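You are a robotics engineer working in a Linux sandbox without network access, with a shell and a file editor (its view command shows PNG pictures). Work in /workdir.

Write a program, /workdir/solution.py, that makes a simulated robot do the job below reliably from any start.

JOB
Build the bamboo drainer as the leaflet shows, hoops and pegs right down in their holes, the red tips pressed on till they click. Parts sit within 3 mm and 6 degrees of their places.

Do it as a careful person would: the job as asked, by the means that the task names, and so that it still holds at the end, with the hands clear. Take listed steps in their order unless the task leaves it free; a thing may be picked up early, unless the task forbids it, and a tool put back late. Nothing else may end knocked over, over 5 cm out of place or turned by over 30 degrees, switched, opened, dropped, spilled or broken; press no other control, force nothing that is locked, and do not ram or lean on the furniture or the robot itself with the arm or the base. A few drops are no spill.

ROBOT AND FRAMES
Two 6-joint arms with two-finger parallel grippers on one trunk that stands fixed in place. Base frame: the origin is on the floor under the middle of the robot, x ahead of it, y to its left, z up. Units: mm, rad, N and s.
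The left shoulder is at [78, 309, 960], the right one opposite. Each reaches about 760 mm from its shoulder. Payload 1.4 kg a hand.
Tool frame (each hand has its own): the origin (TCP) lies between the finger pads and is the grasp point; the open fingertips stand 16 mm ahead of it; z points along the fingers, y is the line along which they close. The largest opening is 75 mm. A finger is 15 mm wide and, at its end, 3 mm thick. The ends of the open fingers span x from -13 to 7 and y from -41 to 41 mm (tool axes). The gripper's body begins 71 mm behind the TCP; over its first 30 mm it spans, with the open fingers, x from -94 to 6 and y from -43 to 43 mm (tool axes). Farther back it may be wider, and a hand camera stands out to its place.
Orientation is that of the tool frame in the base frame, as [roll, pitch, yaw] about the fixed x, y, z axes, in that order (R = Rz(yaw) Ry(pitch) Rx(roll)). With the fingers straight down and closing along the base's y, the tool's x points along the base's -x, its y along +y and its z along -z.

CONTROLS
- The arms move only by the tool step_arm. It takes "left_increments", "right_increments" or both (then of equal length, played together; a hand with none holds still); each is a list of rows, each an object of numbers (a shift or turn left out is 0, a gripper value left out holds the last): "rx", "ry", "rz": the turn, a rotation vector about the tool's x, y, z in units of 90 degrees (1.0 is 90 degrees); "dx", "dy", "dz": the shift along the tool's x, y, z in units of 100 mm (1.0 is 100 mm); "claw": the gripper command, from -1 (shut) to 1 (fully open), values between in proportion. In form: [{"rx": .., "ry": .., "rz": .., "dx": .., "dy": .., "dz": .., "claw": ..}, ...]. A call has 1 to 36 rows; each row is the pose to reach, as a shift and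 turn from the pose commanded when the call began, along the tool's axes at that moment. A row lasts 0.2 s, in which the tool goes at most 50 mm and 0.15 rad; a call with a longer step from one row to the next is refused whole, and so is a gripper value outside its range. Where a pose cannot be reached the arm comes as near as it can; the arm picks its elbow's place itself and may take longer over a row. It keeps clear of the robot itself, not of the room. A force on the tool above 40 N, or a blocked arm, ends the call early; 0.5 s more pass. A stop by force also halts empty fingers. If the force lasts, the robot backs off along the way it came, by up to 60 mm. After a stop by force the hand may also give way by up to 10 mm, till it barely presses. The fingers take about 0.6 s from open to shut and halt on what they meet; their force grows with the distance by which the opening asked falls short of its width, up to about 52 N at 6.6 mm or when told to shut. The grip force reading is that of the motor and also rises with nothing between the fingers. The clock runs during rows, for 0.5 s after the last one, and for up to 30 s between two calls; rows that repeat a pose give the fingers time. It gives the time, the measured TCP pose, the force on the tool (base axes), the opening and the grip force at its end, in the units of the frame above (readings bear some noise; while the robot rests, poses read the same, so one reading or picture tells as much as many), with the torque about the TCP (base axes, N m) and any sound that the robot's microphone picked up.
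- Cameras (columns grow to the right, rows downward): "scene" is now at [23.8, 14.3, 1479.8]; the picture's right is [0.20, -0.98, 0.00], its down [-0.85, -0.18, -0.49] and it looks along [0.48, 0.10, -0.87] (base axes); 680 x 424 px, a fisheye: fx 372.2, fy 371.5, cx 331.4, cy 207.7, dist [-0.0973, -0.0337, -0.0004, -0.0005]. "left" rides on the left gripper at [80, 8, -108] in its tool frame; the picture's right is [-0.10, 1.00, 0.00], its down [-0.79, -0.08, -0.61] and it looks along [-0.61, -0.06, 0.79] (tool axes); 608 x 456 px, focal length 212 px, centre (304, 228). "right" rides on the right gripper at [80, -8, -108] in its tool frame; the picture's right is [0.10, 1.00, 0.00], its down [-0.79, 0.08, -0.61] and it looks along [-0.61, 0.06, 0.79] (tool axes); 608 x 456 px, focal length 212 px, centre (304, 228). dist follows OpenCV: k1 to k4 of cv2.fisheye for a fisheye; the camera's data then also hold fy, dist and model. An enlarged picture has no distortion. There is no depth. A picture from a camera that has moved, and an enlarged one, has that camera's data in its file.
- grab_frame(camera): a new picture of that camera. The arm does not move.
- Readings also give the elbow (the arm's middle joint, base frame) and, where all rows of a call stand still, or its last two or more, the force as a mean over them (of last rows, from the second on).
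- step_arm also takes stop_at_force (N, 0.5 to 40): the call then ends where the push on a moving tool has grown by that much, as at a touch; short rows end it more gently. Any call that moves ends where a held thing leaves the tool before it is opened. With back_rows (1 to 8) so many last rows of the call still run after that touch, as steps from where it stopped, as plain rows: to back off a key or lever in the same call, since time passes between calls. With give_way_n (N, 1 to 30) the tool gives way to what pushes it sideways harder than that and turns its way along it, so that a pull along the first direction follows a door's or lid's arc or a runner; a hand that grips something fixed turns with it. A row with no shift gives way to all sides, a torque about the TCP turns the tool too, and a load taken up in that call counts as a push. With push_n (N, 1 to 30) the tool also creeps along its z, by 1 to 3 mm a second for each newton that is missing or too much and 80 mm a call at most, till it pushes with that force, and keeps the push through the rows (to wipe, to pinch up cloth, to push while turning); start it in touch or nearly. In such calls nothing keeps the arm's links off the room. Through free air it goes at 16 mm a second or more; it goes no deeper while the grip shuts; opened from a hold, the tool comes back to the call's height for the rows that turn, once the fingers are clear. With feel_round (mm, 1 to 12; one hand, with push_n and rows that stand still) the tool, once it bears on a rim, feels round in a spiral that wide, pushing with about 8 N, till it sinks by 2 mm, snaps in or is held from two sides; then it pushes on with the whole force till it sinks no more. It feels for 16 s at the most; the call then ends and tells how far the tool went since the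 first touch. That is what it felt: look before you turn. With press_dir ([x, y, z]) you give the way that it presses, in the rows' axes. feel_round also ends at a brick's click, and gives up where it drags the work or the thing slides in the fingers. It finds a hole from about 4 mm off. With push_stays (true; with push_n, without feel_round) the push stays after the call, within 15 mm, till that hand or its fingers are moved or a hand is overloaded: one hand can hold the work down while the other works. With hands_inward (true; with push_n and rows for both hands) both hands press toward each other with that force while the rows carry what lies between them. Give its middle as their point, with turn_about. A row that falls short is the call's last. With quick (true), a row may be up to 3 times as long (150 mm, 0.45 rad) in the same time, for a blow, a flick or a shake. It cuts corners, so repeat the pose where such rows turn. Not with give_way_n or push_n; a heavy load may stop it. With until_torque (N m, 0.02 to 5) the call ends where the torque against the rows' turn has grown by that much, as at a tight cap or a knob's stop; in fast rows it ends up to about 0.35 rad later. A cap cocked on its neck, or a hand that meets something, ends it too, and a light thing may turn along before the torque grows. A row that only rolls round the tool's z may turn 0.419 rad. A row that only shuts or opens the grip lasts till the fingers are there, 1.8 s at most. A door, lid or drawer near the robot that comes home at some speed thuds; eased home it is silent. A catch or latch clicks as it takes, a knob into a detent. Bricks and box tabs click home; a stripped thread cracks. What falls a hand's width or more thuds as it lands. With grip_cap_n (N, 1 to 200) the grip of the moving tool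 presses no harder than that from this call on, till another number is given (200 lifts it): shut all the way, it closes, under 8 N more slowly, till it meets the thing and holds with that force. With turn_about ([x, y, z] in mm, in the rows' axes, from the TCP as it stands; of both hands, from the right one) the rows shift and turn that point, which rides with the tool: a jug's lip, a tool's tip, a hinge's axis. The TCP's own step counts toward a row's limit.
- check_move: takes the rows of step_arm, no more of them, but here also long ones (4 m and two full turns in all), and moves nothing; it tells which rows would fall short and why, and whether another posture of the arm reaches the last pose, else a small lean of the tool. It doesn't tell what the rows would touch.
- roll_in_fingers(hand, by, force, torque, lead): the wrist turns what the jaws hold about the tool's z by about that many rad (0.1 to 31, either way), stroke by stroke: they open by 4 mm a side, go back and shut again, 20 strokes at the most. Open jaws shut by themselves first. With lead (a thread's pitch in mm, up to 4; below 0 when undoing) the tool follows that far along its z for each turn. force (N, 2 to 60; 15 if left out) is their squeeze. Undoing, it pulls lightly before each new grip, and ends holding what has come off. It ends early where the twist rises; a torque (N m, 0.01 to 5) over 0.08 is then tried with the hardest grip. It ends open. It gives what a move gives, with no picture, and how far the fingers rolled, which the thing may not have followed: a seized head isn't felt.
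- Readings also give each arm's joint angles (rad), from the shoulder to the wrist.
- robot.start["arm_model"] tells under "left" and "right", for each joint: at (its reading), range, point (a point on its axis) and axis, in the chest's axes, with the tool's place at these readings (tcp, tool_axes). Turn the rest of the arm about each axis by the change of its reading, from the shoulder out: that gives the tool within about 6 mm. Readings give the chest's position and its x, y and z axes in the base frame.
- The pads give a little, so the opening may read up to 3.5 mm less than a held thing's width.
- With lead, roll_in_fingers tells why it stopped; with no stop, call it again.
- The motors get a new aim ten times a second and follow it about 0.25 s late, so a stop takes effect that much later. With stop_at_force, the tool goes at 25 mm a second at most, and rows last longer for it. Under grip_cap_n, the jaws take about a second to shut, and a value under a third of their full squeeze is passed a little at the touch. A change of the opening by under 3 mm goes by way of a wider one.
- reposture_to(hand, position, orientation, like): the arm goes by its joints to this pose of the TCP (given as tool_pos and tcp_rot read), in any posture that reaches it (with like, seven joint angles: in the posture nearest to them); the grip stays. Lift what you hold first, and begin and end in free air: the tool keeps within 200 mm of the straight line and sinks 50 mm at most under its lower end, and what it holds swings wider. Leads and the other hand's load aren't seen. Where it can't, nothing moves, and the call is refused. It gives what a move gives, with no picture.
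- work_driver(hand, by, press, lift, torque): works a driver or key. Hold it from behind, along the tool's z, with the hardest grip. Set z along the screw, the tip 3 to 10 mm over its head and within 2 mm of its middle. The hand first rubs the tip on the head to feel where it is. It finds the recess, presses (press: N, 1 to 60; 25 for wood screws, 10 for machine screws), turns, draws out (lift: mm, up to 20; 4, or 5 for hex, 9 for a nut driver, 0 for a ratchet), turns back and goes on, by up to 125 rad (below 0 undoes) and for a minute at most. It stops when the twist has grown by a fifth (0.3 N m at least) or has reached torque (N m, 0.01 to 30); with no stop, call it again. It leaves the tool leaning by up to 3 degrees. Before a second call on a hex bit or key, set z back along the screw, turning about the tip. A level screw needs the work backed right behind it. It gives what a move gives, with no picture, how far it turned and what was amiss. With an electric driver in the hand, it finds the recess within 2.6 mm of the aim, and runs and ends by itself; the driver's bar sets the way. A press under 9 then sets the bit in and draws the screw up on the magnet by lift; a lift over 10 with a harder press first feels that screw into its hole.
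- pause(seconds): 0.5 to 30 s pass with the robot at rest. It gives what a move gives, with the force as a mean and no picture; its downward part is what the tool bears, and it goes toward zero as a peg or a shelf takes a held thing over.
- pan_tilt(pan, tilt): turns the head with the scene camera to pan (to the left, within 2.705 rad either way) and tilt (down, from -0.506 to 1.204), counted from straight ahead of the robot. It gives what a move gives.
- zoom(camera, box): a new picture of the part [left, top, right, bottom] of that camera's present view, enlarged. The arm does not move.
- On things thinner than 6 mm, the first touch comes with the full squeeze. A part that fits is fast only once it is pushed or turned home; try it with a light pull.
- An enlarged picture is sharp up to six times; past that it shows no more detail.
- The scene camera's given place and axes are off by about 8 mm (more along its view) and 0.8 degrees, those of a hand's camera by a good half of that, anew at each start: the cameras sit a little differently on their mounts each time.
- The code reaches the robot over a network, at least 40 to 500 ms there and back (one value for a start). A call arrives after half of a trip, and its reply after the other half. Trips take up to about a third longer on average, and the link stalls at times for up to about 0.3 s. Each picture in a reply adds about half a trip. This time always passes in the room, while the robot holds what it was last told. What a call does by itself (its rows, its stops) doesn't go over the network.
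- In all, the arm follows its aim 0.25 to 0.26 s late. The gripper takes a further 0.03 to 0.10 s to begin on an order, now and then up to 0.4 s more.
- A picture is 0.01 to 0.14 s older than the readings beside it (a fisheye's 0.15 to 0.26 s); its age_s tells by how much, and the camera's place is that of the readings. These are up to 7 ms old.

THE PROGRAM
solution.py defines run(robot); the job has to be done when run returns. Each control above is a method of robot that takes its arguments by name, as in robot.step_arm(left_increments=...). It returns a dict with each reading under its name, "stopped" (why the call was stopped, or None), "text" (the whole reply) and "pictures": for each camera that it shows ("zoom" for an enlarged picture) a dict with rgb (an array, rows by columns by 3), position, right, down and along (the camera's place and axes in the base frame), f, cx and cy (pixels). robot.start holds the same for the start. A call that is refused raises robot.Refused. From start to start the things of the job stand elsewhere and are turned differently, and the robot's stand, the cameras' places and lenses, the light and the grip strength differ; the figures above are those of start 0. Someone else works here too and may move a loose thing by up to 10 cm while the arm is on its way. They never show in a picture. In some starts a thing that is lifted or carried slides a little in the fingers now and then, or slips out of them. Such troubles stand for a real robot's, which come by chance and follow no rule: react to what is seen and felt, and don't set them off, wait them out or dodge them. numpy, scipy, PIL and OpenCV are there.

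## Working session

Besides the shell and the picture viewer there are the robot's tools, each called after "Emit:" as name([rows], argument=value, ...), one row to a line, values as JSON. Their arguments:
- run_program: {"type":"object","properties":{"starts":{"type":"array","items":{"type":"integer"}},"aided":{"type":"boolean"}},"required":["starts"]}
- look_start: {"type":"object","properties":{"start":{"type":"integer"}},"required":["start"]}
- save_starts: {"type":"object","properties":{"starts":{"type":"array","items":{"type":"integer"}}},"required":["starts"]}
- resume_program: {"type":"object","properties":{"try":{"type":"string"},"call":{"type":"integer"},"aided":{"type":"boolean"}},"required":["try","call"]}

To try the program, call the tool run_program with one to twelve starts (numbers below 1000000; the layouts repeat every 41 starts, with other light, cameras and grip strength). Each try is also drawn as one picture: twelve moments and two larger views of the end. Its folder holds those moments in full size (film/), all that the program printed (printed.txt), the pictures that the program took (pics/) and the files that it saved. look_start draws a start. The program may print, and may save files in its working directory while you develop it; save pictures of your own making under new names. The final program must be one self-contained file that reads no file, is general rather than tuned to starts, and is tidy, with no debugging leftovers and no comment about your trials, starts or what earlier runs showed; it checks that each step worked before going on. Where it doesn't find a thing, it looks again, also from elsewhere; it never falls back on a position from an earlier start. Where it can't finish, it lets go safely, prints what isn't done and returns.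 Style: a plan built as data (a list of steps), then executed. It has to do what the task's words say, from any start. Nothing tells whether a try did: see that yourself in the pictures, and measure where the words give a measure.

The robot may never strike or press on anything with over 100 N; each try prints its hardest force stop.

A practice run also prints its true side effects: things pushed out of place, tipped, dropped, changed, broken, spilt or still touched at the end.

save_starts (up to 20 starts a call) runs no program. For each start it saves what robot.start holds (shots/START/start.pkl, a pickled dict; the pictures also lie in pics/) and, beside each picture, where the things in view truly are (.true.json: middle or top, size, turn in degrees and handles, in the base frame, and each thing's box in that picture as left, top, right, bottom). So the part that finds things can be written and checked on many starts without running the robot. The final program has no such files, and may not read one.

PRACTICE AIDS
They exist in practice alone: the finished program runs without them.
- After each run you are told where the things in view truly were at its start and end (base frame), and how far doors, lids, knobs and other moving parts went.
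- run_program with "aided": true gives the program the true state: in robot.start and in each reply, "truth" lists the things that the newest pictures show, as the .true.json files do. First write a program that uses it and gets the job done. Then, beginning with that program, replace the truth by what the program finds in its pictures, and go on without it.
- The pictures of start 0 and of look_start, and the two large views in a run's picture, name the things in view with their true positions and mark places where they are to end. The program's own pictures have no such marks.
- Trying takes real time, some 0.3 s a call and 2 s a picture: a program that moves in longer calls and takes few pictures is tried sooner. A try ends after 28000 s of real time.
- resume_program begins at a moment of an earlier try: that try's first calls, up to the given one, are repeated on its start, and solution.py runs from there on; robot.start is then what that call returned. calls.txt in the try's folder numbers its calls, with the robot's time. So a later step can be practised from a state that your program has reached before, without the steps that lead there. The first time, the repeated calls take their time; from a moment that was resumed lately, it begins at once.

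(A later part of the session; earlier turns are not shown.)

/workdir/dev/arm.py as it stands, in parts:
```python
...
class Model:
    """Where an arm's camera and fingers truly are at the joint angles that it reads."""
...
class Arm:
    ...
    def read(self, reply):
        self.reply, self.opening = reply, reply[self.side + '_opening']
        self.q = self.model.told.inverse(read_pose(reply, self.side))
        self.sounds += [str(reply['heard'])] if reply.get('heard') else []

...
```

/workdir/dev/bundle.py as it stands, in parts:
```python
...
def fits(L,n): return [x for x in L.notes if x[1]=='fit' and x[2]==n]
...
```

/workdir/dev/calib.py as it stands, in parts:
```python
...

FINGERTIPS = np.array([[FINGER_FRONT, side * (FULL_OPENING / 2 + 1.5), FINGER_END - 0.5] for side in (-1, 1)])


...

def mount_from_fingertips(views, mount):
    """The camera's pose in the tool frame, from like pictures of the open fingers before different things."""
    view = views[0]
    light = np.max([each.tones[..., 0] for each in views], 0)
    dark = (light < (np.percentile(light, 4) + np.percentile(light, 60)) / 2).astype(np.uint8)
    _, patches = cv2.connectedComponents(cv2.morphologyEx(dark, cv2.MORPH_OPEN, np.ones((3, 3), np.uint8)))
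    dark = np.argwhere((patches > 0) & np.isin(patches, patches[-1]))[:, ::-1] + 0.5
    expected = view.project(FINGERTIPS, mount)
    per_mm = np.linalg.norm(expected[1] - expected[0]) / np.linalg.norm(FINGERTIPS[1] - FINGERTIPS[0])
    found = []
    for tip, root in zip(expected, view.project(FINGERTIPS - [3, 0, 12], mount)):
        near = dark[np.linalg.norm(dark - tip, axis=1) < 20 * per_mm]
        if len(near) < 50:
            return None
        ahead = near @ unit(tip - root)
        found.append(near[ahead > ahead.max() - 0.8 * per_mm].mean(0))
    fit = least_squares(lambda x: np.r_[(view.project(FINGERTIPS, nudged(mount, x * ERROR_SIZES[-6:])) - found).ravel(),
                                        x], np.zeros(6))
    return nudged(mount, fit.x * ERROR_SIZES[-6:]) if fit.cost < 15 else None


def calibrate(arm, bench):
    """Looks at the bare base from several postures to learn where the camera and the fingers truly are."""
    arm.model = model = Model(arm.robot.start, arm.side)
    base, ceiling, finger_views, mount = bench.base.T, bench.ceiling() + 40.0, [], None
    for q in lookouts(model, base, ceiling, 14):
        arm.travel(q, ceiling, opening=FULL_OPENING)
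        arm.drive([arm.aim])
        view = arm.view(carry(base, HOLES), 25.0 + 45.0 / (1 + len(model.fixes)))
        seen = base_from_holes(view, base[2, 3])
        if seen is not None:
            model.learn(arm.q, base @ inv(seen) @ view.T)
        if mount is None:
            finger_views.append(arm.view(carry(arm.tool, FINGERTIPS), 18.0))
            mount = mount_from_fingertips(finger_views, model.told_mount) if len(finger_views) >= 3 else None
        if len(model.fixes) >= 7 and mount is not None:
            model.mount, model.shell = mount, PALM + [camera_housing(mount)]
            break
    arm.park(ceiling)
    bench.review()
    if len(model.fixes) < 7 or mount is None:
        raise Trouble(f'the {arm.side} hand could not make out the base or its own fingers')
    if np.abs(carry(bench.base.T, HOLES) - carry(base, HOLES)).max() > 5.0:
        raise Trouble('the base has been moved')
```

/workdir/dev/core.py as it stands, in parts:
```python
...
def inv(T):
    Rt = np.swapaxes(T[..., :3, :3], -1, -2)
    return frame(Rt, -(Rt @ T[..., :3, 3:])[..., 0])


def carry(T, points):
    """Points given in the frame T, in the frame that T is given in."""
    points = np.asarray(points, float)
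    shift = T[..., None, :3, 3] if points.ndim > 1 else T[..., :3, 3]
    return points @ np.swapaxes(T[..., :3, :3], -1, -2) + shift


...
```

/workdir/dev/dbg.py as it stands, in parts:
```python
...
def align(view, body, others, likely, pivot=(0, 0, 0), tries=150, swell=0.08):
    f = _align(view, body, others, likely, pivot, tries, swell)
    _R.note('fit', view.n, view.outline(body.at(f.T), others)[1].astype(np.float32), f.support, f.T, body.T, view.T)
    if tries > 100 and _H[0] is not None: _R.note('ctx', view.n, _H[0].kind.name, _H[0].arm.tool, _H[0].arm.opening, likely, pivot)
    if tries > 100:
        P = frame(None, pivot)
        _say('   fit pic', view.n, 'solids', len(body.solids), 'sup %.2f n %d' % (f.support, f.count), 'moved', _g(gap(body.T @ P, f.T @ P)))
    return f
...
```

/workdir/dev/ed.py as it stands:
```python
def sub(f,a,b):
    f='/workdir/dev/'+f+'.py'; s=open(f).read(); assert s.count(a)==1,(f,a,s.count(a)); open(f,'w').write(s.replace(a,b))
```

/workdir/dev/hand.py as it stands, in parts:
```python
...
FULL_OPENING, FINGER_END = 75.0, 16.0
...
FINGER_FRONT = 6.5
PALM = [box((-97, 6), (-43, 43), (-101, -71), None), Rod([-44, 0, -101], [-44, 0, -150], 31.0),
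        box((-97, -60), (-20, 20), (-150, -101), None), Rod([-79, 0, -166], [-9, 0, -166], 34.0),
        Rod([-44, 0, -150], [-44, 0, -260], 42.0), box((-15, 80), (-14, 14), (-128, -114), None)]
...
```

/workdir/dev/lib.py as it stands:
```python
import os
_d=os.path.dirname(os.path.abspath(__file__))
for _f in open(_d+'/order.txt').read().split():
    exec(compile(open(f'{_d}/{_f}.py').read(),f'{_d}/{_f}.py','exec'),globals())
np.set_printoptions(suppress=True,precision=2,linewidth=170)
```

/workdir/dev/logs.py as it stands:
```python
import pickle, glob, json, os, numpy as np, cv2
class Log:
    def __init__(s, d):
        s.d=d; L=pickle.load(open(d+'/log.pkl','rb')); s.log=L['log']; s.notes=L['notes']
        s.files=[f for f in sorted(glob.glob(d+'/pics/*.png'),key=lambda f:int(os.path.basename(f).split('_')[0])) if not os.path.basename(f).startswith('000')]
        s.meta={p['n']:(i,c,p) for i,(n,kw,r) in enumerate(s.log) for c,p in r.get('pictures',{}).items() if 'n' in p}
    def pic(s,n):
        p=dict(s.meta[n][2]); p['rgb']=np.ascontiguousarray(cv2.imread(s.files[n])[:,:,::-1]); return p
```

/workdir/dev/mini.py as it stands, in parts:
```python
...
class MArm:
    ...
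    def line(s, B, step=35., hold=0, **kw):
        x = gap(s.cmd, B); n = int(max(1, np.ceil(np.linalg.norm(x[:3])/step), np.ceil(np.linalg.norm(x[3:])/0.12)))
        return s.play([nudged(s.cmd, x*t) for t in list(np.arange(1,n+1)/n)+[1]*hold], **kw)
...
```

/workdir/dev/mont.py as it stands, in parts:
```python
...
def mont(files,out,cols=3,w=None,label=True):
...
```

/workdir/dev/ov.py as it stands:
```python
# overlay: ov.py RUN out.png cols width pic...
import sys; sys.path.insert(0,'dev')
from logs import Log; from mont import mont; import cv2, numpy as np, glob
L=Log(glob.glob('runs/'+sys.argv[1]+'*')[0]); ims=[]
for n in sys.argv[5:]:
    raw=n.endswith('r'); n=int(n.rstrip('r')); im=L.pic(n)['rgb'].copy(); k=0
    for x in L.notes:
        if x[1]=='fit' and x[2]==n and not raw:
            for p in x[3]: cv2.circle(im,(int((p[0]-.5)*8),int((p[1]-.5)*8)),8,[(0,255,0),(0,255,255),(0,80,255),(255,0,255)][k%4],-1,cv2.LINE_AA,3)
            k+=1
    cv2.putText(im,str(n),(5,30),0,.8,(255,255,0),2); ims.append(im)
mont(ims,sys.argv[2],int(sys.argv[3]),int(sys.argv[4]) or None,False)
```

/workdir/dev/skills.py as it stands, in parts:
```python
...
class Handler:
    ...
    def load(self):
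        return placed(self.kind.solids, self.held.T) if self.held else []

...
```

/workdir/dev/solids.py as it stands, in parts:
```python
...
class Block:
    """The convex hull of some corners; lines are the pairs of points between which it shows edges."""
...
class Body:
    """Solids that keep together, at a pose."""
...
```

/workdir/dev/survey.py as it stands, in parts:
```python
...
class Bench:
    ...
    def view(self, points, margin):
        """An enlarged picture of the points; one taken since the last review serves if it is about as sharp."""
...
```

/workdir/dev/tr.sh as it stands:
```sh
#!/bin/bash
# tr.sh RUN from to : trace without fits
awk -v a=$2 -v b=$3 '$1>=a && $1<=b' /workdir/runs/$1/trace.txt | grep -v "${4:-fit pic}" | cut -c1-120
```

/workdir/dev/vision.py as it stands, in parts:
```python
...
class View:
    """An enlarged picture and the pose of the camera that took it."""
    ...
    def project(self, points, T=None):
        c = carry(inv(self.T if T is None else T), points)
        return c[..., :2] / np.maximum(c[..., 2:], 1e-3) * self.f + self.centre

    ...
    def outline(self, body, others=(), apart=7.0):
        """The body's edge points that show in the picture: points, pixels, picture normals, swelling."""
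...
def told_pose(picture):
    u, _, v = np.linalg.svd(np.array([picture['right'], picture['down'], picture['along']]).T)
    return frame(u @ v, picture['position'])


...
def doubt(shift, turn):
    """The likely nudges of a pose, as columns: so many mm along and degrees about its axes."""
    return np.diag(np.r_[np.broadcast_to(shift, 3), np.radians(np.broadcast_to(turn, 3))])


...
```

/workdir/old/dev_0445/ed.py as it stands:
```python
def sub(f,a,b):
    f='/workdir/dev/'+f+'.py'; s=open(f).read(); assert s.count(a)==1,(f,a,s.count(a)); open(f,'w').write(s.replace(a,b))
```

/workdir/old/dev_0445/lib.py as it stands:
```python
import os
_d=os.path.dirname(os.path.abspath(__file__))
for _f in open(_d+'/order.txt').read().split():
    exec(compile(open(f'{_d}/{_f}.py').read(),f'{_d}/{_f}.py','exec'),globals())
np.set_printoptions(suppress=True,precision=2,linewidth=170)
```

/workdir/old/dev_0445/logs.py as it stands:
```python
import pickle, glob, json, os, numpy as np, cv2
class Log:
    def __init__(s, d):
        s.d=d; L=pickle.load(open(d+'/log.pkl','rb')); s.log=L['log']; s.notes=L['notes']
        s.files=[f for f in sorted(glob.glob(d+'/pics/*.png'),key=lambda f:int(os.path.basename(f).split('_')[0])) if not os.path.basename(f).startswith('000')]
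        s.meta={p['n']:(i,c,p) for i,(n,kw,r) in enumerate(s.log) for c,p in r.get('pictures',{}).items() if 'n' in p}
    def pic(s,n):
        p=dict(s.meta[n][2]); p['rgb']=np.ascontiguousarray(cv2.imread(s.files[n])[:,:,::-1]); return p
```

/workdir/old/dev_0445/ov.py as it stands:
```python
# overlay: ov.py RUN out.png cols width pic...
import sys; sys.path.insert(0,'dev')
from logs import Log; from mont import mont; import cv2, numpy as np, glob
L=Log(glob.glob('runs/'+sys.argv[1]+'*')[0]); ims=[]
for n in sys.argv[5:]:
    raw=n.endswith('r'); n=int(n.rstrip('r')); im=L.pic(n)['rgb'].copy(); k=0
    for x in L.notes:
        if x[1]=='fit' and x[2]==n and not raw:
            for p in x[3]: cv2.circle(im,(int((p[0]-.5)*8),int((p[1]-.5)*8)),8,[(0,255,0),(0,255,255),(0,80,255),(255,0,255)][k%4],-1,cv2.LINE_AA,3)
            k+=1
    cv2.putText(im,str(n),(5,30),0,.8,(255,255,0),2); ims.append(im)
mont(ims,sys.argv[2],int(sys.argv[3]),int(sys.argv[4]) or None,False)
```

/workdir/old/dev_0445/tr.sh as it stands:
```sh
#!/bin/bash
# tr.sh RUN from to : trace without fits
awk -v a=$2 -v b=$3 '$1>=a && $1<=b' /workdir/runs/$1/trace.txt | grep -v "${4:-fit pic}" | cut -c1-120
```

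View /tmp/a.png

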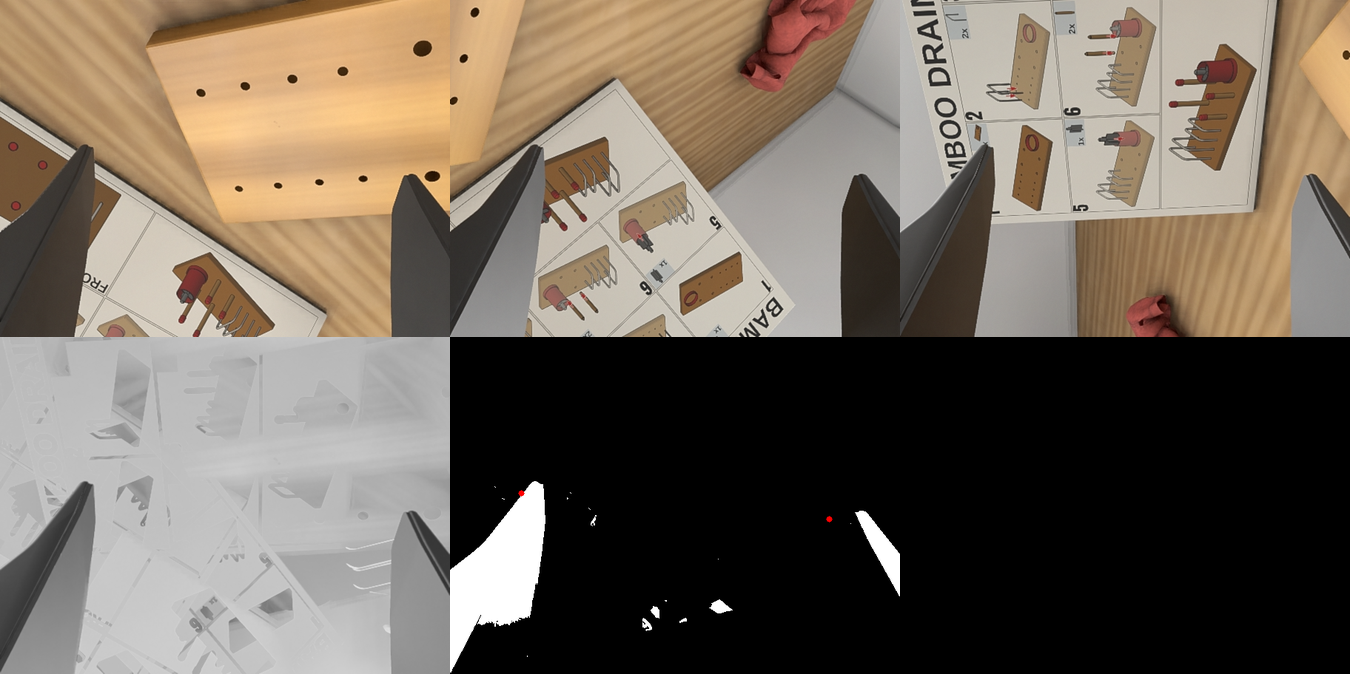

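```bash
cd /workdir && cat > dev/cal7.py <<'E'
import sys,glob; sys.path.insert(0,'dev')
import lib
from lib import *; from logs import Log; from mont import mont
old=mount_from_fingertips
src=open('dev/calib.py').read(); src=src[src.index('def mount_from'):src.index('def calibrate')]
src=src.replace("np.max([each.tones[..., 0] for each in views], 0)","np.percentile([each.tones[..., 0] for each in views], 60, 0)").replace("patches[-1]","np.r_[patches[-1], patches[:, 0], patches[:, -1]]")
g=dict(vars(lib)); exec(src,g); new=g['mount_from_fingertips']
for d in sorted(glob.glob('runs/02[23]*')):
    L=Log(d); row=d[5:]
    for side in ('left','right'):
        m=Model({**L.log[0][2]},side)
        ns=[n for n in sorted(L.meta)[:70] if L.log[L.meta[n][0]][1].get('camera')==side]
        box=L.log[L.meta[ns[1]][0]][1]['box']; ns=[n for n in ns if L.log[L.meta[n][0]][1]['box']==box][:7]
        views=[View(L.pic(n),told_pose(L.pic(n))) for n in ns]
        f=lambda M: 'None' if M is None else '%.1f,%.1f'%tuple(carry(m.told_mount@inv(M),[0,0,10])[:2])
        row+=' | %d old %s new %s %s'%(len(ns),f(old(views[:3],m.told_mount)),f(new(views[:3],m.told_mount)),f(new(views,m.told_mount)) if len(ns)>3 else '')
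    print(row)
E
python3 dev/cal7.py
```

```text
022_start3 | 3 old 3.0,-1.8 new None  | 3 old 0.9,-1.4 new 0.9,-1.3 
022_start4 | 3 old -4.8,-0.6 new None  | 6 old None new -7.3,-1.0 -7.3,-1.0
022_start5 | 3 old -4.6,1.1 new -4.6,1.0  | 3 old -4.7,-0.1 new None 
022_start6 | 3 old 0.6,-3.0 new 0.3,-2.9  | 3 old 5.2,0.7 new 5.2,0.6 
022_start7 | 3 old -7.4,2.3 new -7.5,2.4  | 3 old 3.1,-1.1 new None 
022_start9 | 3 old -4.4,-7.6 new -4.4,-7.5  | 4 old None new -1.5,-1.3 -1.5,-1.3
023_start1 | 3 old -2.0,-0.1 new -2.1,-0.0  | 3 old -1.6,3.1 new -1.6,3.1 
023_start10 | 3 old 1.3,1.8 new 1.3,1.8  | 7 old None new -9.0,-1.2 -8.9,-1.2
023_start11 | 3 old 3.2,0.5 new None  | 5 old None new -6.1,-2.2 -6.2,-2.2
023_start12 | 4 old None new None None | 3 old 1.5,4.0 new None 
023_start13 | 4 old None new None -1.7,2.2 | 7 old None new None 5.2,5.0
023_start14 | 4 old None new 3.0,-4.8 3.1,-4.8 | 3 old 0.5,3.1 new 0.5,3.2 
023_start15 | 3 old -5.6,0.4 new -5.4,0.4  | 3 old -7.7,0.9 new -7.7,0.9 
023_start16 | 3 old -6.2,1.5 new -4.5,0.5  | 3 old -1.1,-1.0 new None 
023_start17 | 3 old 1.9,4.2 new 2.0,4.2  | 6 old None new 5.4,3.6 4.5,4.6
023_start18 | 3 old -3.9,2.1 new -3.8,2.1  | 3 old -7.1,-0.8 new -7.2,-0.8 
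023_start19 | 7 old None new -1.2,-6.2 -1.3,-6.3 | 7 old None new 1.4,2.2 1.4,2.2
023_start2 | 3 old 1.7,-2.0 new 1.7,-2.0  | 7 old None new 8.2,-2.8 8.2,-2.8
```

```bash
cd /workdir && python3 - <<'E'
import sys; sys.path.insert(0,'dev')
from ed import sub
sub('calib', "light = np.max([each.tones[..., 0] for each in views], 0)", "light = np.percentile([each.tones[..., 0] for each in views], 70, 0)")
sub('calib', "np.isin(patches, patches[-1]))", "np.isin(patches, np.r_[patches[-1], patches[:, 0], patches[:, -1]]))")
sub('calib', """        if mount is None:
            finger_views.append(arm.view(carry(arm.tool, FINGERTIPS), 18.0))
            mount = mount_from_fingertips(finger_views, model.told_mount) if len(finger_views) >= 3 else None
        if len(model.fixes) >= 7 and mount is not None:
            model.mount""", """        finger_views.append(arm.view(carry(arm.tool, FINGERTIPS), 22.0))
        mount = mount_from_fingertips(finger_views, model.told_mount) if len(model.fixes) >= 7 else None
        if mount is not None:
            model.mount""")
sub('calib', "    if len(model.fixes) < 7 or mount is None:\n", "    if mount is None:\n")
sub('calib', "    q = np.random.default_rng(0).uniform([toward - 0.7, -0.2, -0.9, -1.5, -0.7, -1.0],\n                                         [toward + 0.9, 1.0, 0.6, -0.15, 0.7, 1.0], (20000, 6))",
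 "    q = CHANCE.uniform([toward - 0.7, -0.2, -0.9, -1.5, -0.7, -1.0], [toward + 0.9, 1.0, 0.6, -0.15, 0.7, 1.0],\n                       (20000, 6))")
sub('calib', "FINGERTIPS = np", "CHANCE = np.random.default_rng(0)\nFINGERTIPS = np")
E
cat > dev/cal7.py <<'E'
import sys,glob; sys.path.insert(0,'dev')
from lib import *; from logs import Log; from mont import mont
ims=[]
for d in sorted(glob.glob('runs/'+sys.argv[1]+'*')):
    L=Log(d)
    for side in ('left','right'):
        m=Model({**L.log[0][2]},side)
        ns=[n for n in sorted(L.meta)[:70] if L.log[L.meta[n][0]][1].get('camera')==side]
        box=L.log[L.meta[ns[1]][0]][1]['box']; ns=[n for n in ns if L.log[L.meta[n][0]][1]['box']==box][:7]
        if len(ns)<5: continue
        views=[View(L.pic(n),told_pose(L.pic(n))) for n in ns]
        M=mount_from_fingertips(views,m.told_mount)
        light=np.percentile([v.tones[...,0] for v in views],70,0).astype(np.uint8); im=np.dstack([light]*3)
        if M is None: print(d,side,'None'); continue
        for p in views[0].project(FINGERTIPS,M):
            x,y=p.astype(int); c=cv2.resize(cv2.copyMakeBorder(im,30,30,30,30,0)[y:y+60,x:x+60],(180,180),interpolation=cv2.INTER_CUBIC)
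            cv2.circle(c,tuple(((p-[x,y]+30)*3).astype(int)),3,(255,0,0),-1); ims.append(c)
mont(ims,'/tmp/a.png',8,180,False)
E
python3 dev/cal7.py '02[23]'
```

```text
(no output)
```

View /tmp/a.png

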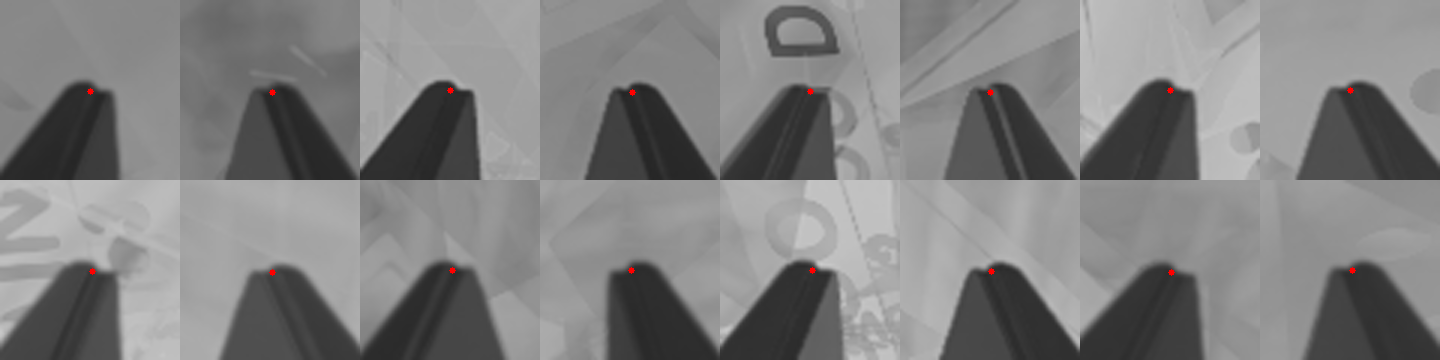

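```bash
cd /workdir && dev/tr.sh 023_start17 700 756 XXX | cut -c1-130
```

```text
700    fit pic 185 solids 5 sup 0.76 n 75 moved [0.1 -0.2 -0.2][0.1 -0.0 -0.0]
700    fit pic 185 solids 5 sup 0.77 n 74 moved [0.4 -0.7 -0.7][0.5 0.1 -0.0]
700    fit pic 185 solids 81 sup 0.82 n 383 moved [0.5 -0.3 -0.2][-0.1 0.1 -0.0]
700   look  ERR [0.0 0.2 0.7] tilt true 0 mine 0
700  enter lean 5 [-0.2 -0.6 35.2][-0.0 0.1 -0.2]
704   settle True [0.7 0.3 0.3][0.0 -0.5 -0.2]
705    fit pic 186 solids 5 sup 0.71 n 97 moved [0.2 -0.2 -0.3][0.3 0.0 -0.0]
705    fit pic 186 solids 5 sup 0.72 n 96 moved [0.9 -1.8 -2.2][1.0 0.2 0.0]
705    fit pic 186 solids 3 sup 0.80 n 25 moved [-0.7 0.0 1.1][-0.1 -0.0 0.0]
705   look [2.1 -0.3 21.8][0.4 -0.4 -0.2] ERR [0.9 0.1 -0.7] tilt true 1 mine 1
707   settle True [-0.7 -0.3 -1.3][0.2 -0.1 -0.2]
708    fit pic 187 solids 5 sup 0.70 n 97 moved [0.1 -0.2 -0.3][0.2 -0.1 0.0]
708    fit pic 187 solids 5 sup 0.70 n 96 moved [0.6 -1.4 -1.6][0.7 -0.0 -0.0]
708    fit pic 187 solids 3 sup 0.81 n 22 moved [-0.1 0.1 0.0][0.0 0.0 0.0]
708   look [0.2 -1.2 21.5][0.3 -0.1 -0.3] ERR [1.2 -0.8 -1.0] tilt true 1 mine 0
710   settle True [-0.3 0.3 0.7][0.4 -0.1 -0.2]
711   wriggle [-0.3 1.0 11.9][0.4 -0.0 -0.1] F [-0 0 1]
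712   bear 0.0 [-0.4 0.6 5.9][0.2 0.2 -0.1] F [-0 -0 1]
713   bear 0.0 [-0.3 1.0 1.9][0.2 0.1 -0.1] F [1 -0 2]
714   bear 0.0 [-0.4 0.7 -2.1][0.2 0.1 -0.1] F [-0 0 1]
715   bear 0.0 [-0.3 0.8 -2.4][0.2 0.1 -0.1] F [0 0 5]
716   bear 3.0 [-0.4 0.6 -3.0][0.1 0.1 0.0] F [-2 -1 8]
717   bear 6.0 [-0.5 0.5 -3.4][-0.1 0.0 0.0] F [-3 -2 10]
718   bear 0.0 [-0.3 1.2 -1.9][0.1 0.0 0.1] F [-2 -2 2]
719   settle True [-0.1 -0.1 0.9][0.1 0.1 0.0]
720    fit pic 188 solids 5 sup 0.65 n 68 moved [0.0 0.1 0.1][0.1 -0.1 0.0]
720    fit pic 188 solids 5 sup 0.66 n 69 moved [-0.0 0.3 0.4][-0.2 -0.3 -0.0]
720    fit pic 188 solids 3 sup 0.78 n 16 moved [0.5 -0.8 -0.3][-0.1 -0.0 -0.0]
720   look [-0.0 0.1 -1.5][0.2 0.0 0.0] ERR [1.1 -0.3 -1.0] tilt true 0 mine 0
720    fit pic 188 solids 5 sup 0.71 n 84 moved [0.1 -0.1 0.2][-1.2 -0.6 0.0]
720  SEEN short peg [0.2 -0.3 0.2][-1.2 -0.6 -0.0]
721   opening 32.4 grip 0.0
723    fit pic 189 solids 3 sup 0.79 n 69 moved [0.7 -1.5 -1.3][-0.1 0.0 0.0]
723    fit pic 189 solids 5 sup 0.91 n 86 moved [0.3 0.2 -0.8][-0.2 -0.0 -0.0]
723  SEEN short peg [0.3 0.2 -0.8][-0.2 -0.0 0.0]
727 TAKE short peg [478 -479 747] lean 10
729    fit pic 192 solids 6 sup 0.89 n 213 moved [1.9 0.9 1.3][-0.3 -0.1 0.4]
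731    fit pic 193 solids 6 sup 0.85 n 199 moved [-0.2 -0.8 0.0][-0.1 0.0 -0.0]
733    fit pic 194 solids 6 sup 0.86 n 181 moved [0.1 0.5 -0.1][0.1 -0.0 -0.1]
734   settle True [-1.0 -0.0 0.9][-0.0 -0.2 0.1]
735   settle True [0.1 0.3 -0.9][-0.2 0.1 0.4]
736   opening 0.0 grip 38.4
736  retreat Trouble: the fingers closed to 0 mm on the short peg
737   opening 32.0 grip 0.1
743 TAKE short peg [478 -478 747] lean 10
745    fit pic 197 solids 6 sup 0.90 n 208 moved [1.6 0.9 1.3][-0.4 -0.1 0.4]
747    fit pic 198 solids 6 sup 0.88 n 198 moved [-0.0 -0.6 -0.0][-0.1 0.0 -0.0]
749    fit pic 199 solids 6 sup 0.86 n 181 moved [-0.1 -0.7 -0.3][0.1 -0.0 -0.1]
749   settle True [0.8 -0.2 2.0][-0.2 -0.2 0.2]
753   settle True [0.4 0.2 0.0][-0.2 0.1 0.2]
754   opening 0.1 grip 41.2
754  retreat Trouble: the fingers closed to 0 mm on the short peg
755   opening 32.1 grip 0.0
```

```bash
cd /workdir && python3 dev/ov.py 023_start17 /tmp/a.png 3 500 191 192 193 194 194r 199r; python3 - <<'E'
import sys; sys.path.insert(0,'dev')
from logs import Log
L=Log('runs/023_start17'); last=None
for i,(n,kw,r) in enumerate(L.log):
    c=[(t['name'][:5],t['centre'],t['tilt']) for t in r.get('truth',[]) if 'short' in t['name'] and t['centre'][1]<-440 or 'peg pack' in t['name']]
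    if c and c!=last and i>400: print(i,c); last=c
E
```

```text
401 [('short', [480.0, -482.0, 790.0], 0), ('peg p', [460.0, -446.0, 750.0], 0)]
585 [('short', [480.0, -482.0, 790.0], 0)]
589 [('short', [480.0, -482.0, 790.0], 0), ('peg p', [460.0, -446.0, 750.0], 0)]
598 [('short', [480.0, -481.0, 790.0], 0), ('peg p', [460.0, -446.0, 750.0], 0)]
602 [('short', [480.0, -481.0, 790.0], 0)]
642 [('short', [480.0, -481.0, 790.0], 0), ('peg p', [460.0, -446.0, 750.0], 0)]
650 [('short', [479.0, -481.0, 790.0], 0), ('peg p', [459.0, -446.0, 750.0], 0)]
678 [('short', [479.0, -481.0, 790.0], 0)]
681 [('short', [479.0, -481.0, 790.0], 0), ('peg p', [459.0, -446.0, 750.0], 0)]
690 [('short', [481.0, -479.0, 790.0], 0), ('peg p', [461.0, -444.0, 750.0], 0)]
691 [('short', [480.0, -478.0, 790.0], 0), ('peg p', [460.0, -443.0, 750.0], 0)]
694 [('short', [480.0, -478.0, 790.0], 0)]
727 [('short', [480.0, -478.0, 790.0], 0), ('peg p', [460.0, -443.0, 750.0], 0)]
735 [('short', [483.0, -476.0, 791.0], 5), ('peg p', [461.0, -443.0, 750.0], 0)]
736 [('short', [481.0, -478.0, 790.0], 0), ('peg p', [461.0, -443.0, 750.0], 0)]
739 [('short', [481.0, -478.0, 790.0], 0)]
740 [('short', [481.0, -478.0, 790.0], 0), ('peg p', [461.0, -443.0, 750.0], 0)]
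753 [('short', [483.0, -476.0, 791.0], 4), ('peg p', [461.0, -443.0, 750.0], 0)]
754 [('short', [481.0, -477.0, 790.0], 0), ('peg p', [461.0, -443.0, 750.0], 0)]
757 [('short', [481.0, -477.0, 790.0], 0)]
758 [('short', [481.0, -477.0, 790.0], 0), ('peg p', [461.0, -443.0, 750.0], 0)]
769 [('short', [482.0, -478.0, 791.0], 2), ('peg p', [461.0, -443.0, 750.0], 0)]
770 [('short', [483.0, -480.0, 791.0], 5), ('peg p', [461.0, -443.0, 750.0], 0)]
773 [('short', [483.0, -480.0, 791.0], 5)]
774 [('short', [483.0, -480.0, 791.0], 5), ('peg p', [461.0, -443.0, 750.0], 0)]
785 [('short', [484.0, -478.0, 791.0], 4), ('peg p', [461.0, -443.0, 750.0], 0)]
786 [('short', [483.0, -480.0, 791.0], 5), ('peg p', [461.0, -443.0, 750.0], 0)]
789 [('short', [483.0, -480.0, 791.0], 5)]
790 [('short', [483.0, -480.0, 791.0], 5), ('peg p', [461.0, -443.0, 750.0], 0)]
804 [('short', [483.0, -480.0, 791.0], 5)]
805 [('short', [483.0, -480.0, 791.0], 5), ('peg p', [461.0, -443.0, 750.0], 0)]
```

View /tmp/a.png

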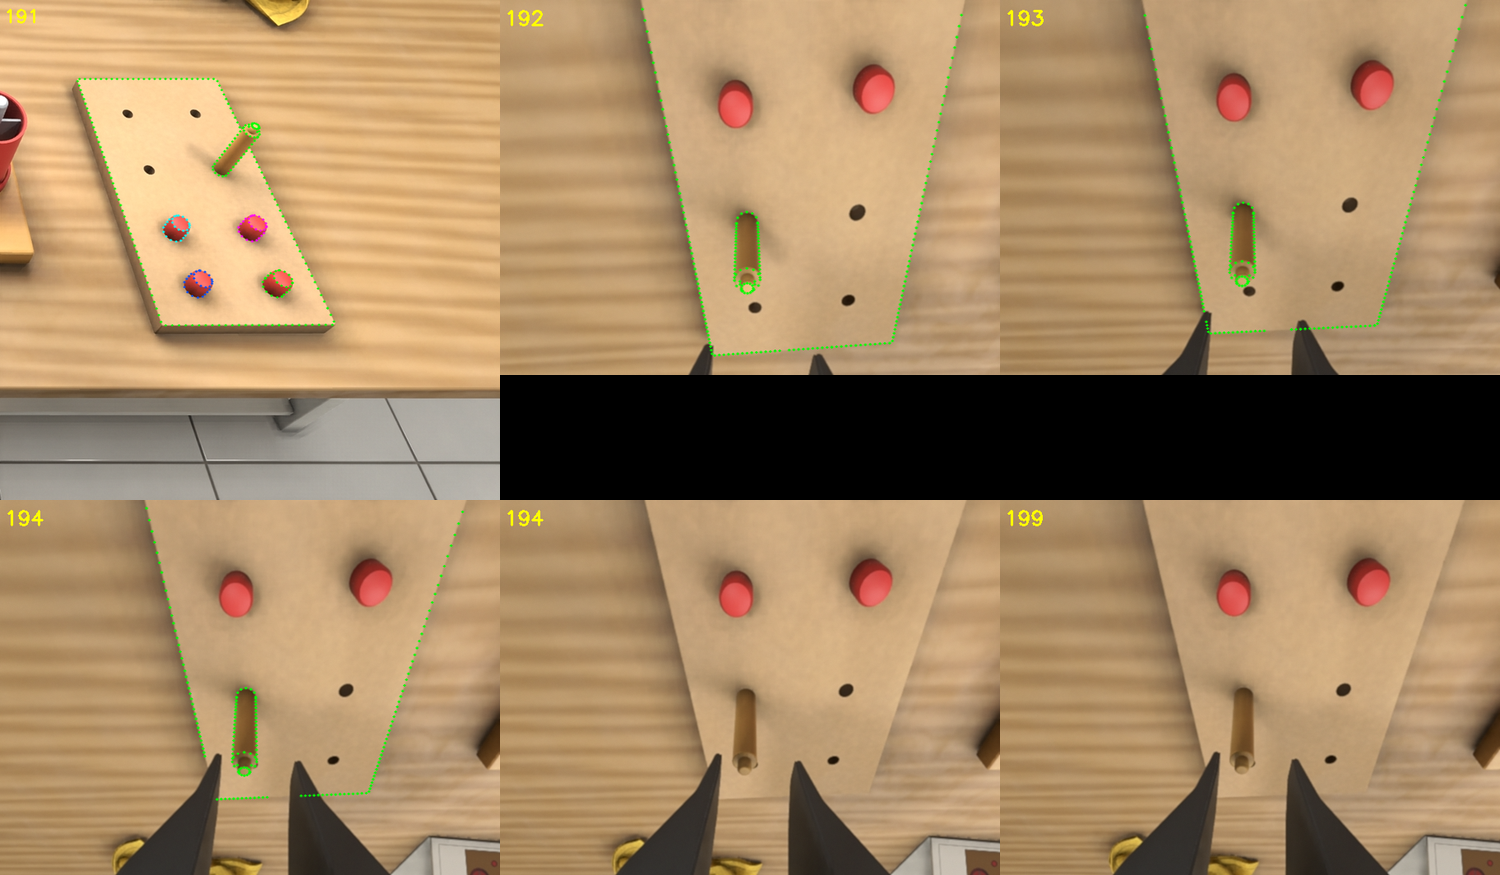

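```bash
cd /workdir && cat > dev/cal8.py <<'E'
import sys,glob; sys.path.insert(0,'dev')
from lib import *; from logs import Log
np.set_printoptions(precision=1,suppress=True)
for d in sorted(glob.glob('runs/'+sys.argv[1]+'*')):
    L=Log(d); row=d[5:]
    ctx={x[2]:x for x in L.notes if x[1]=='ctx'}; fits={x[2]:x for x in L.notes if x[1]=='fit'}
    for side in ('left','right'):
        m=Model({**L.log[0][2]},side)
        used=[inv(ctx[n][4])@fits[n][7] for n in ctx if L.log[L.meta[n][0]][1].get('camera')==side]
        ns=[n for n in sorted(L.meta)[:70] if L.log[L.meta[n][0]][1].get('camera')==side]
        box=L.log[L.meta[ns[1]][0]][1]['box']; ns=[n for n in ns if L.log[L.meta[n][0]][1]['box']==box][:7]
        M=mount_from_fingertips([View(L.pic(n),told_pose(L.pic(n))) for n in ns],m.told_mount)
        f=lambda M: None if M is None else carry(m.told_mount@inv(M),[0,0,10])-[0,0,10]
        row+=' | %d used %s new %s'%(len(ns),f(used[0]) if used else None,f(M))
    print(row)
E
python3 dev/cal8.py 023
```

```text
023_start1 | 3 used [-2.  -0.1  2.4] new [-2.  -0.1  2.4] | 3 used [-1.6  3.1 -3.3] new [-1.5  3.1 -3.4]
023_start10 | 3 used [1.3 1.8 1.1] new [1.3 1.8 1.2] | 7 used [-8.9 -1.2  3.4] new [-9.  -1.2  3.4]
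023_start11 | 3 used [ 3.2  0.5 -6.6] new [ 5.2 -0.1 -7.9] | 5 used [-5.8 -2.2  3.7] new [-6.2 -2.2  4.4]
023_start12 | 4 used [-12.8   0.3  15.7] new None | 3 used [ 1.5  4.  -5.9] new None
023_start13 | 4 used None new [-2.1  2.5  4.9] | 7 used None new [ 5.2  5.  -4.3]
023_start14 | 4 used [ 3.  -4.8 -4.5] new [ 3.1 -4.8 -4.7] | 3 used [ 0.5  3.1 -3.5] new [ 0.5  3.2 -3.6]
023_start15 | 3 used [-5.6  0.4  3.8] new [-5.5  0.4  3.7] | 3 used [-7.7  0.9  4.8] new [-7.7  0.9  4.8]
023_start16 | 3 used [-6.2  1.5  8.2] new [-3.8  0.2  0.9] | 3 used [-1.1 -1.  -5.1] new None
023_start17 | 3 used [ 1.9  4.2 -9.1] new [ 1.9  4.2 -9.1] | 6 used [-7.1 -1.3 14.2] new [ 5.4  3.6 -8. ]
023_start18 | 3 used [-3.9  2.1 -0.4] new [-3.8  2.1 -0.6] | 3 used [-7.1 -0.8  7.2] new [-7.2 -0.8  7.2]
023_start19 | 7 used [-1.2 -6.2 -0.3] new [-1.3 -6.3 -0.2] | 7 used [ 1.4  2.3 -7.2] new [ 1.4  2.3 -7.4]
023_start2 | 3 used [ 1.7 -2.   2.6] new [ 1.7 -2.   2.6] | 7 used [ 8.2 -2.7 -3.2] new [ 8.2 -2.8 -3.3]
```

```bash
cd /workdir && cat > dev/cal9.py <<'E'
import sys,glob; sys.path.insert(0,'dev')
from lib import *; from logs import Log
import pickle
sets=[]
for d in sorted(glob.glob('runs/02[0-3]*')):
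    L=Log(d)
    for side in ('left','right'):
        m=Model({**L.log[0][2]},side)
        ns=[n for n in sorted(L.meta)[:70] if L.log[L.meta[n][0]][1].get('camera')==side]
        if len(ns)<3: continue
        box=L.log[L.meta[ns[1]][0]][1]['box']; ns=[n for n in ns if L.log[L.meta[n][0]][1]['box']==box][:7]
        pics=[L.pic(n) for n in ns]
        sets.append((d[5:],side,pics,m.told_mount,mount_from_fingertips([View(p,told_pose(p)) for p in pics],m.told_mount)))
pickle.dump(sets,open('/tmp/fingersets.pkl','wb'))
im=np.full((900,1400,3),255,np.uint8); k=0
for name,side,pics,told,M in sets:
    if len(pics)<5 or M is None: continue
    k+=1
    rgb=np.percentile([p['rgb'] for p in pics],60,0).astype(np.uint8); v=View({**pics[0],'rgb':rgb},M)
    e=np.argwhere(cv2.Canny(cv2.GaussianBlur(rgb,(0,0),1),50,110)>0)[:,::-1]+.5
    rays=np.c_[(e-v.centre)/v.f,np.ones(len(e))]@M[:3,:3].T; o=M[:3,3]
    P=o+rays*((6.5-o[0])/rays[:,:1])
    for p in P:
        if 30<abs(p[1])<55 and -25<p[2]<20: cv2.circle(im,(int((abs(p[1])-30)*20),int((20-p[2])*20)),1,(255,0,0) if p[1]>0 else (0,0,255),-1)
    for s in (1,-1):
        P=o+rays*((s*37.5-o[1])/rays[:,1:2])
        for p in P:
            if -35<p[0]<10 and -25<p[2]<20: cv2.circle(im,(int(500+(p[0]+35)*20),int((20-p[2])*20)),1,(255,0,0) if s>0 else (0,0,255),-1)
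for z in range(-25,21,5): cv2.line(im,(0,(20-z)*20),(1400,(20-z)*20),(200,200,200)); cv2.putText(im,str(z),(0,(20-z)*20),0,.5,(0,0,0))
for y in range(30,55,5): cv2.line(im,((y-30)*20,0),((y-30)*20,900),(200,200,200)); cv2.putText(im,str(y),((y-30)*20,15),0,.5,(0,0,0))
for x in range(-35,11,5): cv2.line(im,(500+(x+35)*20,0),(500+(x+35)*20,900),(200,200,200)); cv2.putText(im,str(x),(500+(x+35)*20,15),0,.5,(0,0,0))
cv2.imwrite('/tmp/a.png',im); print(k,len(sets))
E
python3 dev/cal9.py
```

```text
10 52
```

View /tmp/a.png

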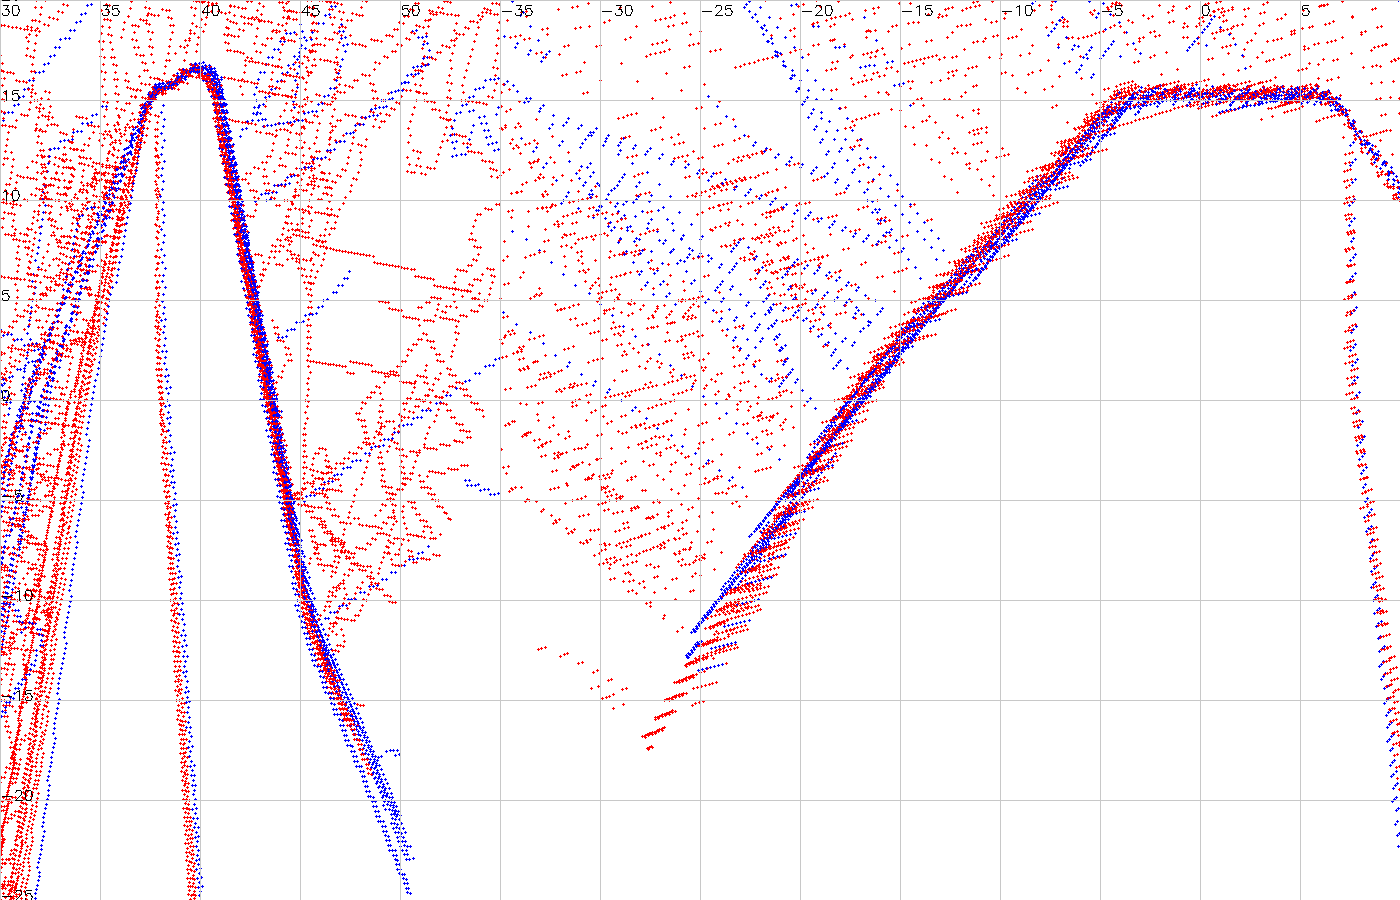

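```bash
cd /workdir && python3 - <<'E'
import sys; sys.path.insert(0,'dev')
from ed import sub
s=open('dev/calib.py').read()
i,j=s.index('def mount_from_fingertips'),s.index('def calibrate')
s=s[:i]+'''def mount_from_fingers(views, mount):
    """The camera's pose in the tool frame, from like pictures of the open fingers before different things; or None."""
    lines = [line for outline in (FINGER_OUTLINE, FINGER_OUTLINE * [1, -1, 1]) for line in zip(outline, outline[1:])]
    blend = {'rgb': np.mean([view.rgb for view in views], 0), 'f': views[0].f,
             **dict(zip(('cx', 'cy'), views[0].centre))}
    fit = align(View(blend, mount), Body([Block(PALM[0].corners, lines)], np.eye(4)), [], doubt(5.0, 0.5),
                mount[:3, 3], tries=600)
    return inv(fit.T) @ mount if fit.support > 0.0 else None


'''+s[j:]
open('dev/calib.py','w').write(s)
sub('calib',"FINGERTIPS = np.array([[FINGER_FRONT, side * (FULL_OPENING / 2 + 1.5), FINGER_END - 0.5] for side in (-1, 1)])\n",
"""FINGER_OUTLINE = np.array([(6.5, 45.3, -10.0), (6.5, 40.7, 15.5), (6.5, 39.8, 16.6), (6.5, 37.6, 15.2),
                           (-3.7, 37.5, 15.2), (-16.5, 37.5, 1.5), (-24.0, 37.5, -10.0)])    # of an open finger
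FINGERTIPS = FINGER_OUTLINE[2] * [[1, 1, 1], [1, -1, 1]]
""")
sub('calib',"mount = mount_from_fingertips(","mount = mount_from_fingers(")
E
cat > dev/cal10.py <<'E'
import sys,pickle; sys.path.insert(0,'dev')
import lib
from lib import *
np.set_printoptions(precision=1,suppress=True)
_al=lib.align; S=[0]
def al(*a,**k):
    f=_al(*a,**k); S[0]=f.support; return f
lib.align=al
out=[]
for name,side,pics,told,M in pickle.load(open('/tmp/fingersets.pkl','rb')):
    N=mount_from_fingers([View(p,told_pose(p)) for p in pics],told)
    f=lambda M: carry(told@inv(M),[0,0,10])-[0,0,10]
    out.append('%s%s%d %.2f %s'%(name.replace('_start',':')[1:],side[0],len(pics),S[0],'abs'+str(f(N)) if M is None else f(N)-f(M)))
print('; '.join(out))
E
python3 dev/cal10.py
```

```text
20:0l3 0.97 [ 0.1 -0.   0.1]; 20:0r4 0.94 [0.1 0.  0. ]; 20:1l3 0.96 [-0.1 -0.1  0.2]; 20:1r3 0.95 [ 0.2  0.1 -0.1]; 20:2l3 0.95 [ 0.1 -0.1  0.1]; 20:2r7 0.97 [ 0.1 -0.  -0. ]; 20:5l3 0.96 [ 0.  -0.1  0. ]; 20:5r3 0.95 abs[-4.6 -0.  -4.2]; 21:0l3 0.97 [ 0.  -0.   0.2]; 21:0r4 0.94 [0.1 0.  0. ]; 21:1l3 0.96 [-0.  -0.1  0.1]; 21:1r3 0.95 [ 0.2  0.1 -0.1]; 21:2l3 0.95 [ 0.  -0.1  0.1]; 21:2r7 0.97 [ 0.1 -0.  -0.1]; 21:5l3 0.96 [ 0.1 -0.2 -0.1]; 21:5r3 0.95 abs[-4.6 -0.  -4.2]; 22:3l3 0.96 [-1.  -0.7  0.9]; 22:3r3 0.97 [0.  0.1 0.2]; 22:4l3 0.96 abs[-5.2 -0.5  2.8]; 22:4r6 0.95 [0.  0.1 0. ]; 22:5l3 0.96 [ 0.  -0.1  0.1]; 22:5r3 0.95 abs[-4.6 -0.  -4.2]; 22:6l3 0.91 [ 0.1 -0.1 -0. ]; 22:6r3 0.95 [ 0.1  0.1 -0. ]; 22:7l3 0.95 [-0.3 -0.   0.4]; 22:7r3 0.96 abs[ 3.2 -1.  -4.7]; 22:9l3 0.94 [ 0.1 -0.1  0.1]; 22:9r4 0.97 [ 0.2  0.1 -0.1]; 23:1l3 0.96 [-0.1 -0.1  0.2]; 23:1r3 0.95 [ 0.2  0.  -0.1]; 23:10l3 0.96 [ 0.1 -0.   0.1]; 23:10r7 0.97 [0.  0.1 0.2]; 23:11l3 0.96 [-2.1  0.6  1.3]; 23:11r5 0.96 [ 0.2 -0.  -0.4]; 23:12l4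 0.95 abs[-12.7   0.2  15.6]; 23:12r3 0.94 abs[ 1.6  4.1 -6.1]; 23:13l4 0.97 [ 1.7 -1.  -4.5]; 23:13r7 0.92 [ 0.1  0.1 -0. ]; 23:14l4 0.93 [ 0.  -0.1  0.1]; 23:14r3 0.91 [0.1 0.1 0. ]; 23:15l3 0.96 [ 0.  -0.2  0.1]; 23:15r3 0.97 [-0.1  0.   0.3]; 23:16l3 0.96 [-0.6  0.2  1. ]; 23:16r3 0.95 abs[-1.1 -0.9 -5.5]; 23:17l3 0.97 [ 0.1 -0.1 -0. ]; 23:17r6 0.92 [ 0.1  0.1 -0.2]; 23:18l3 0.95 [ 0. -0.  0.]; 23:18r3 0.97 [-0.1  0.1  0.2]; 23:19l7 0.91 [ 0.1 -0.1 -0.1]; 23:19r7 0.95 [0.  0.  0.1]; 23:2l3 0.95 [ 0.  -0.1  0.2]; 23:2r7 0.97 [ 0.1 -0.  -0.1]
```

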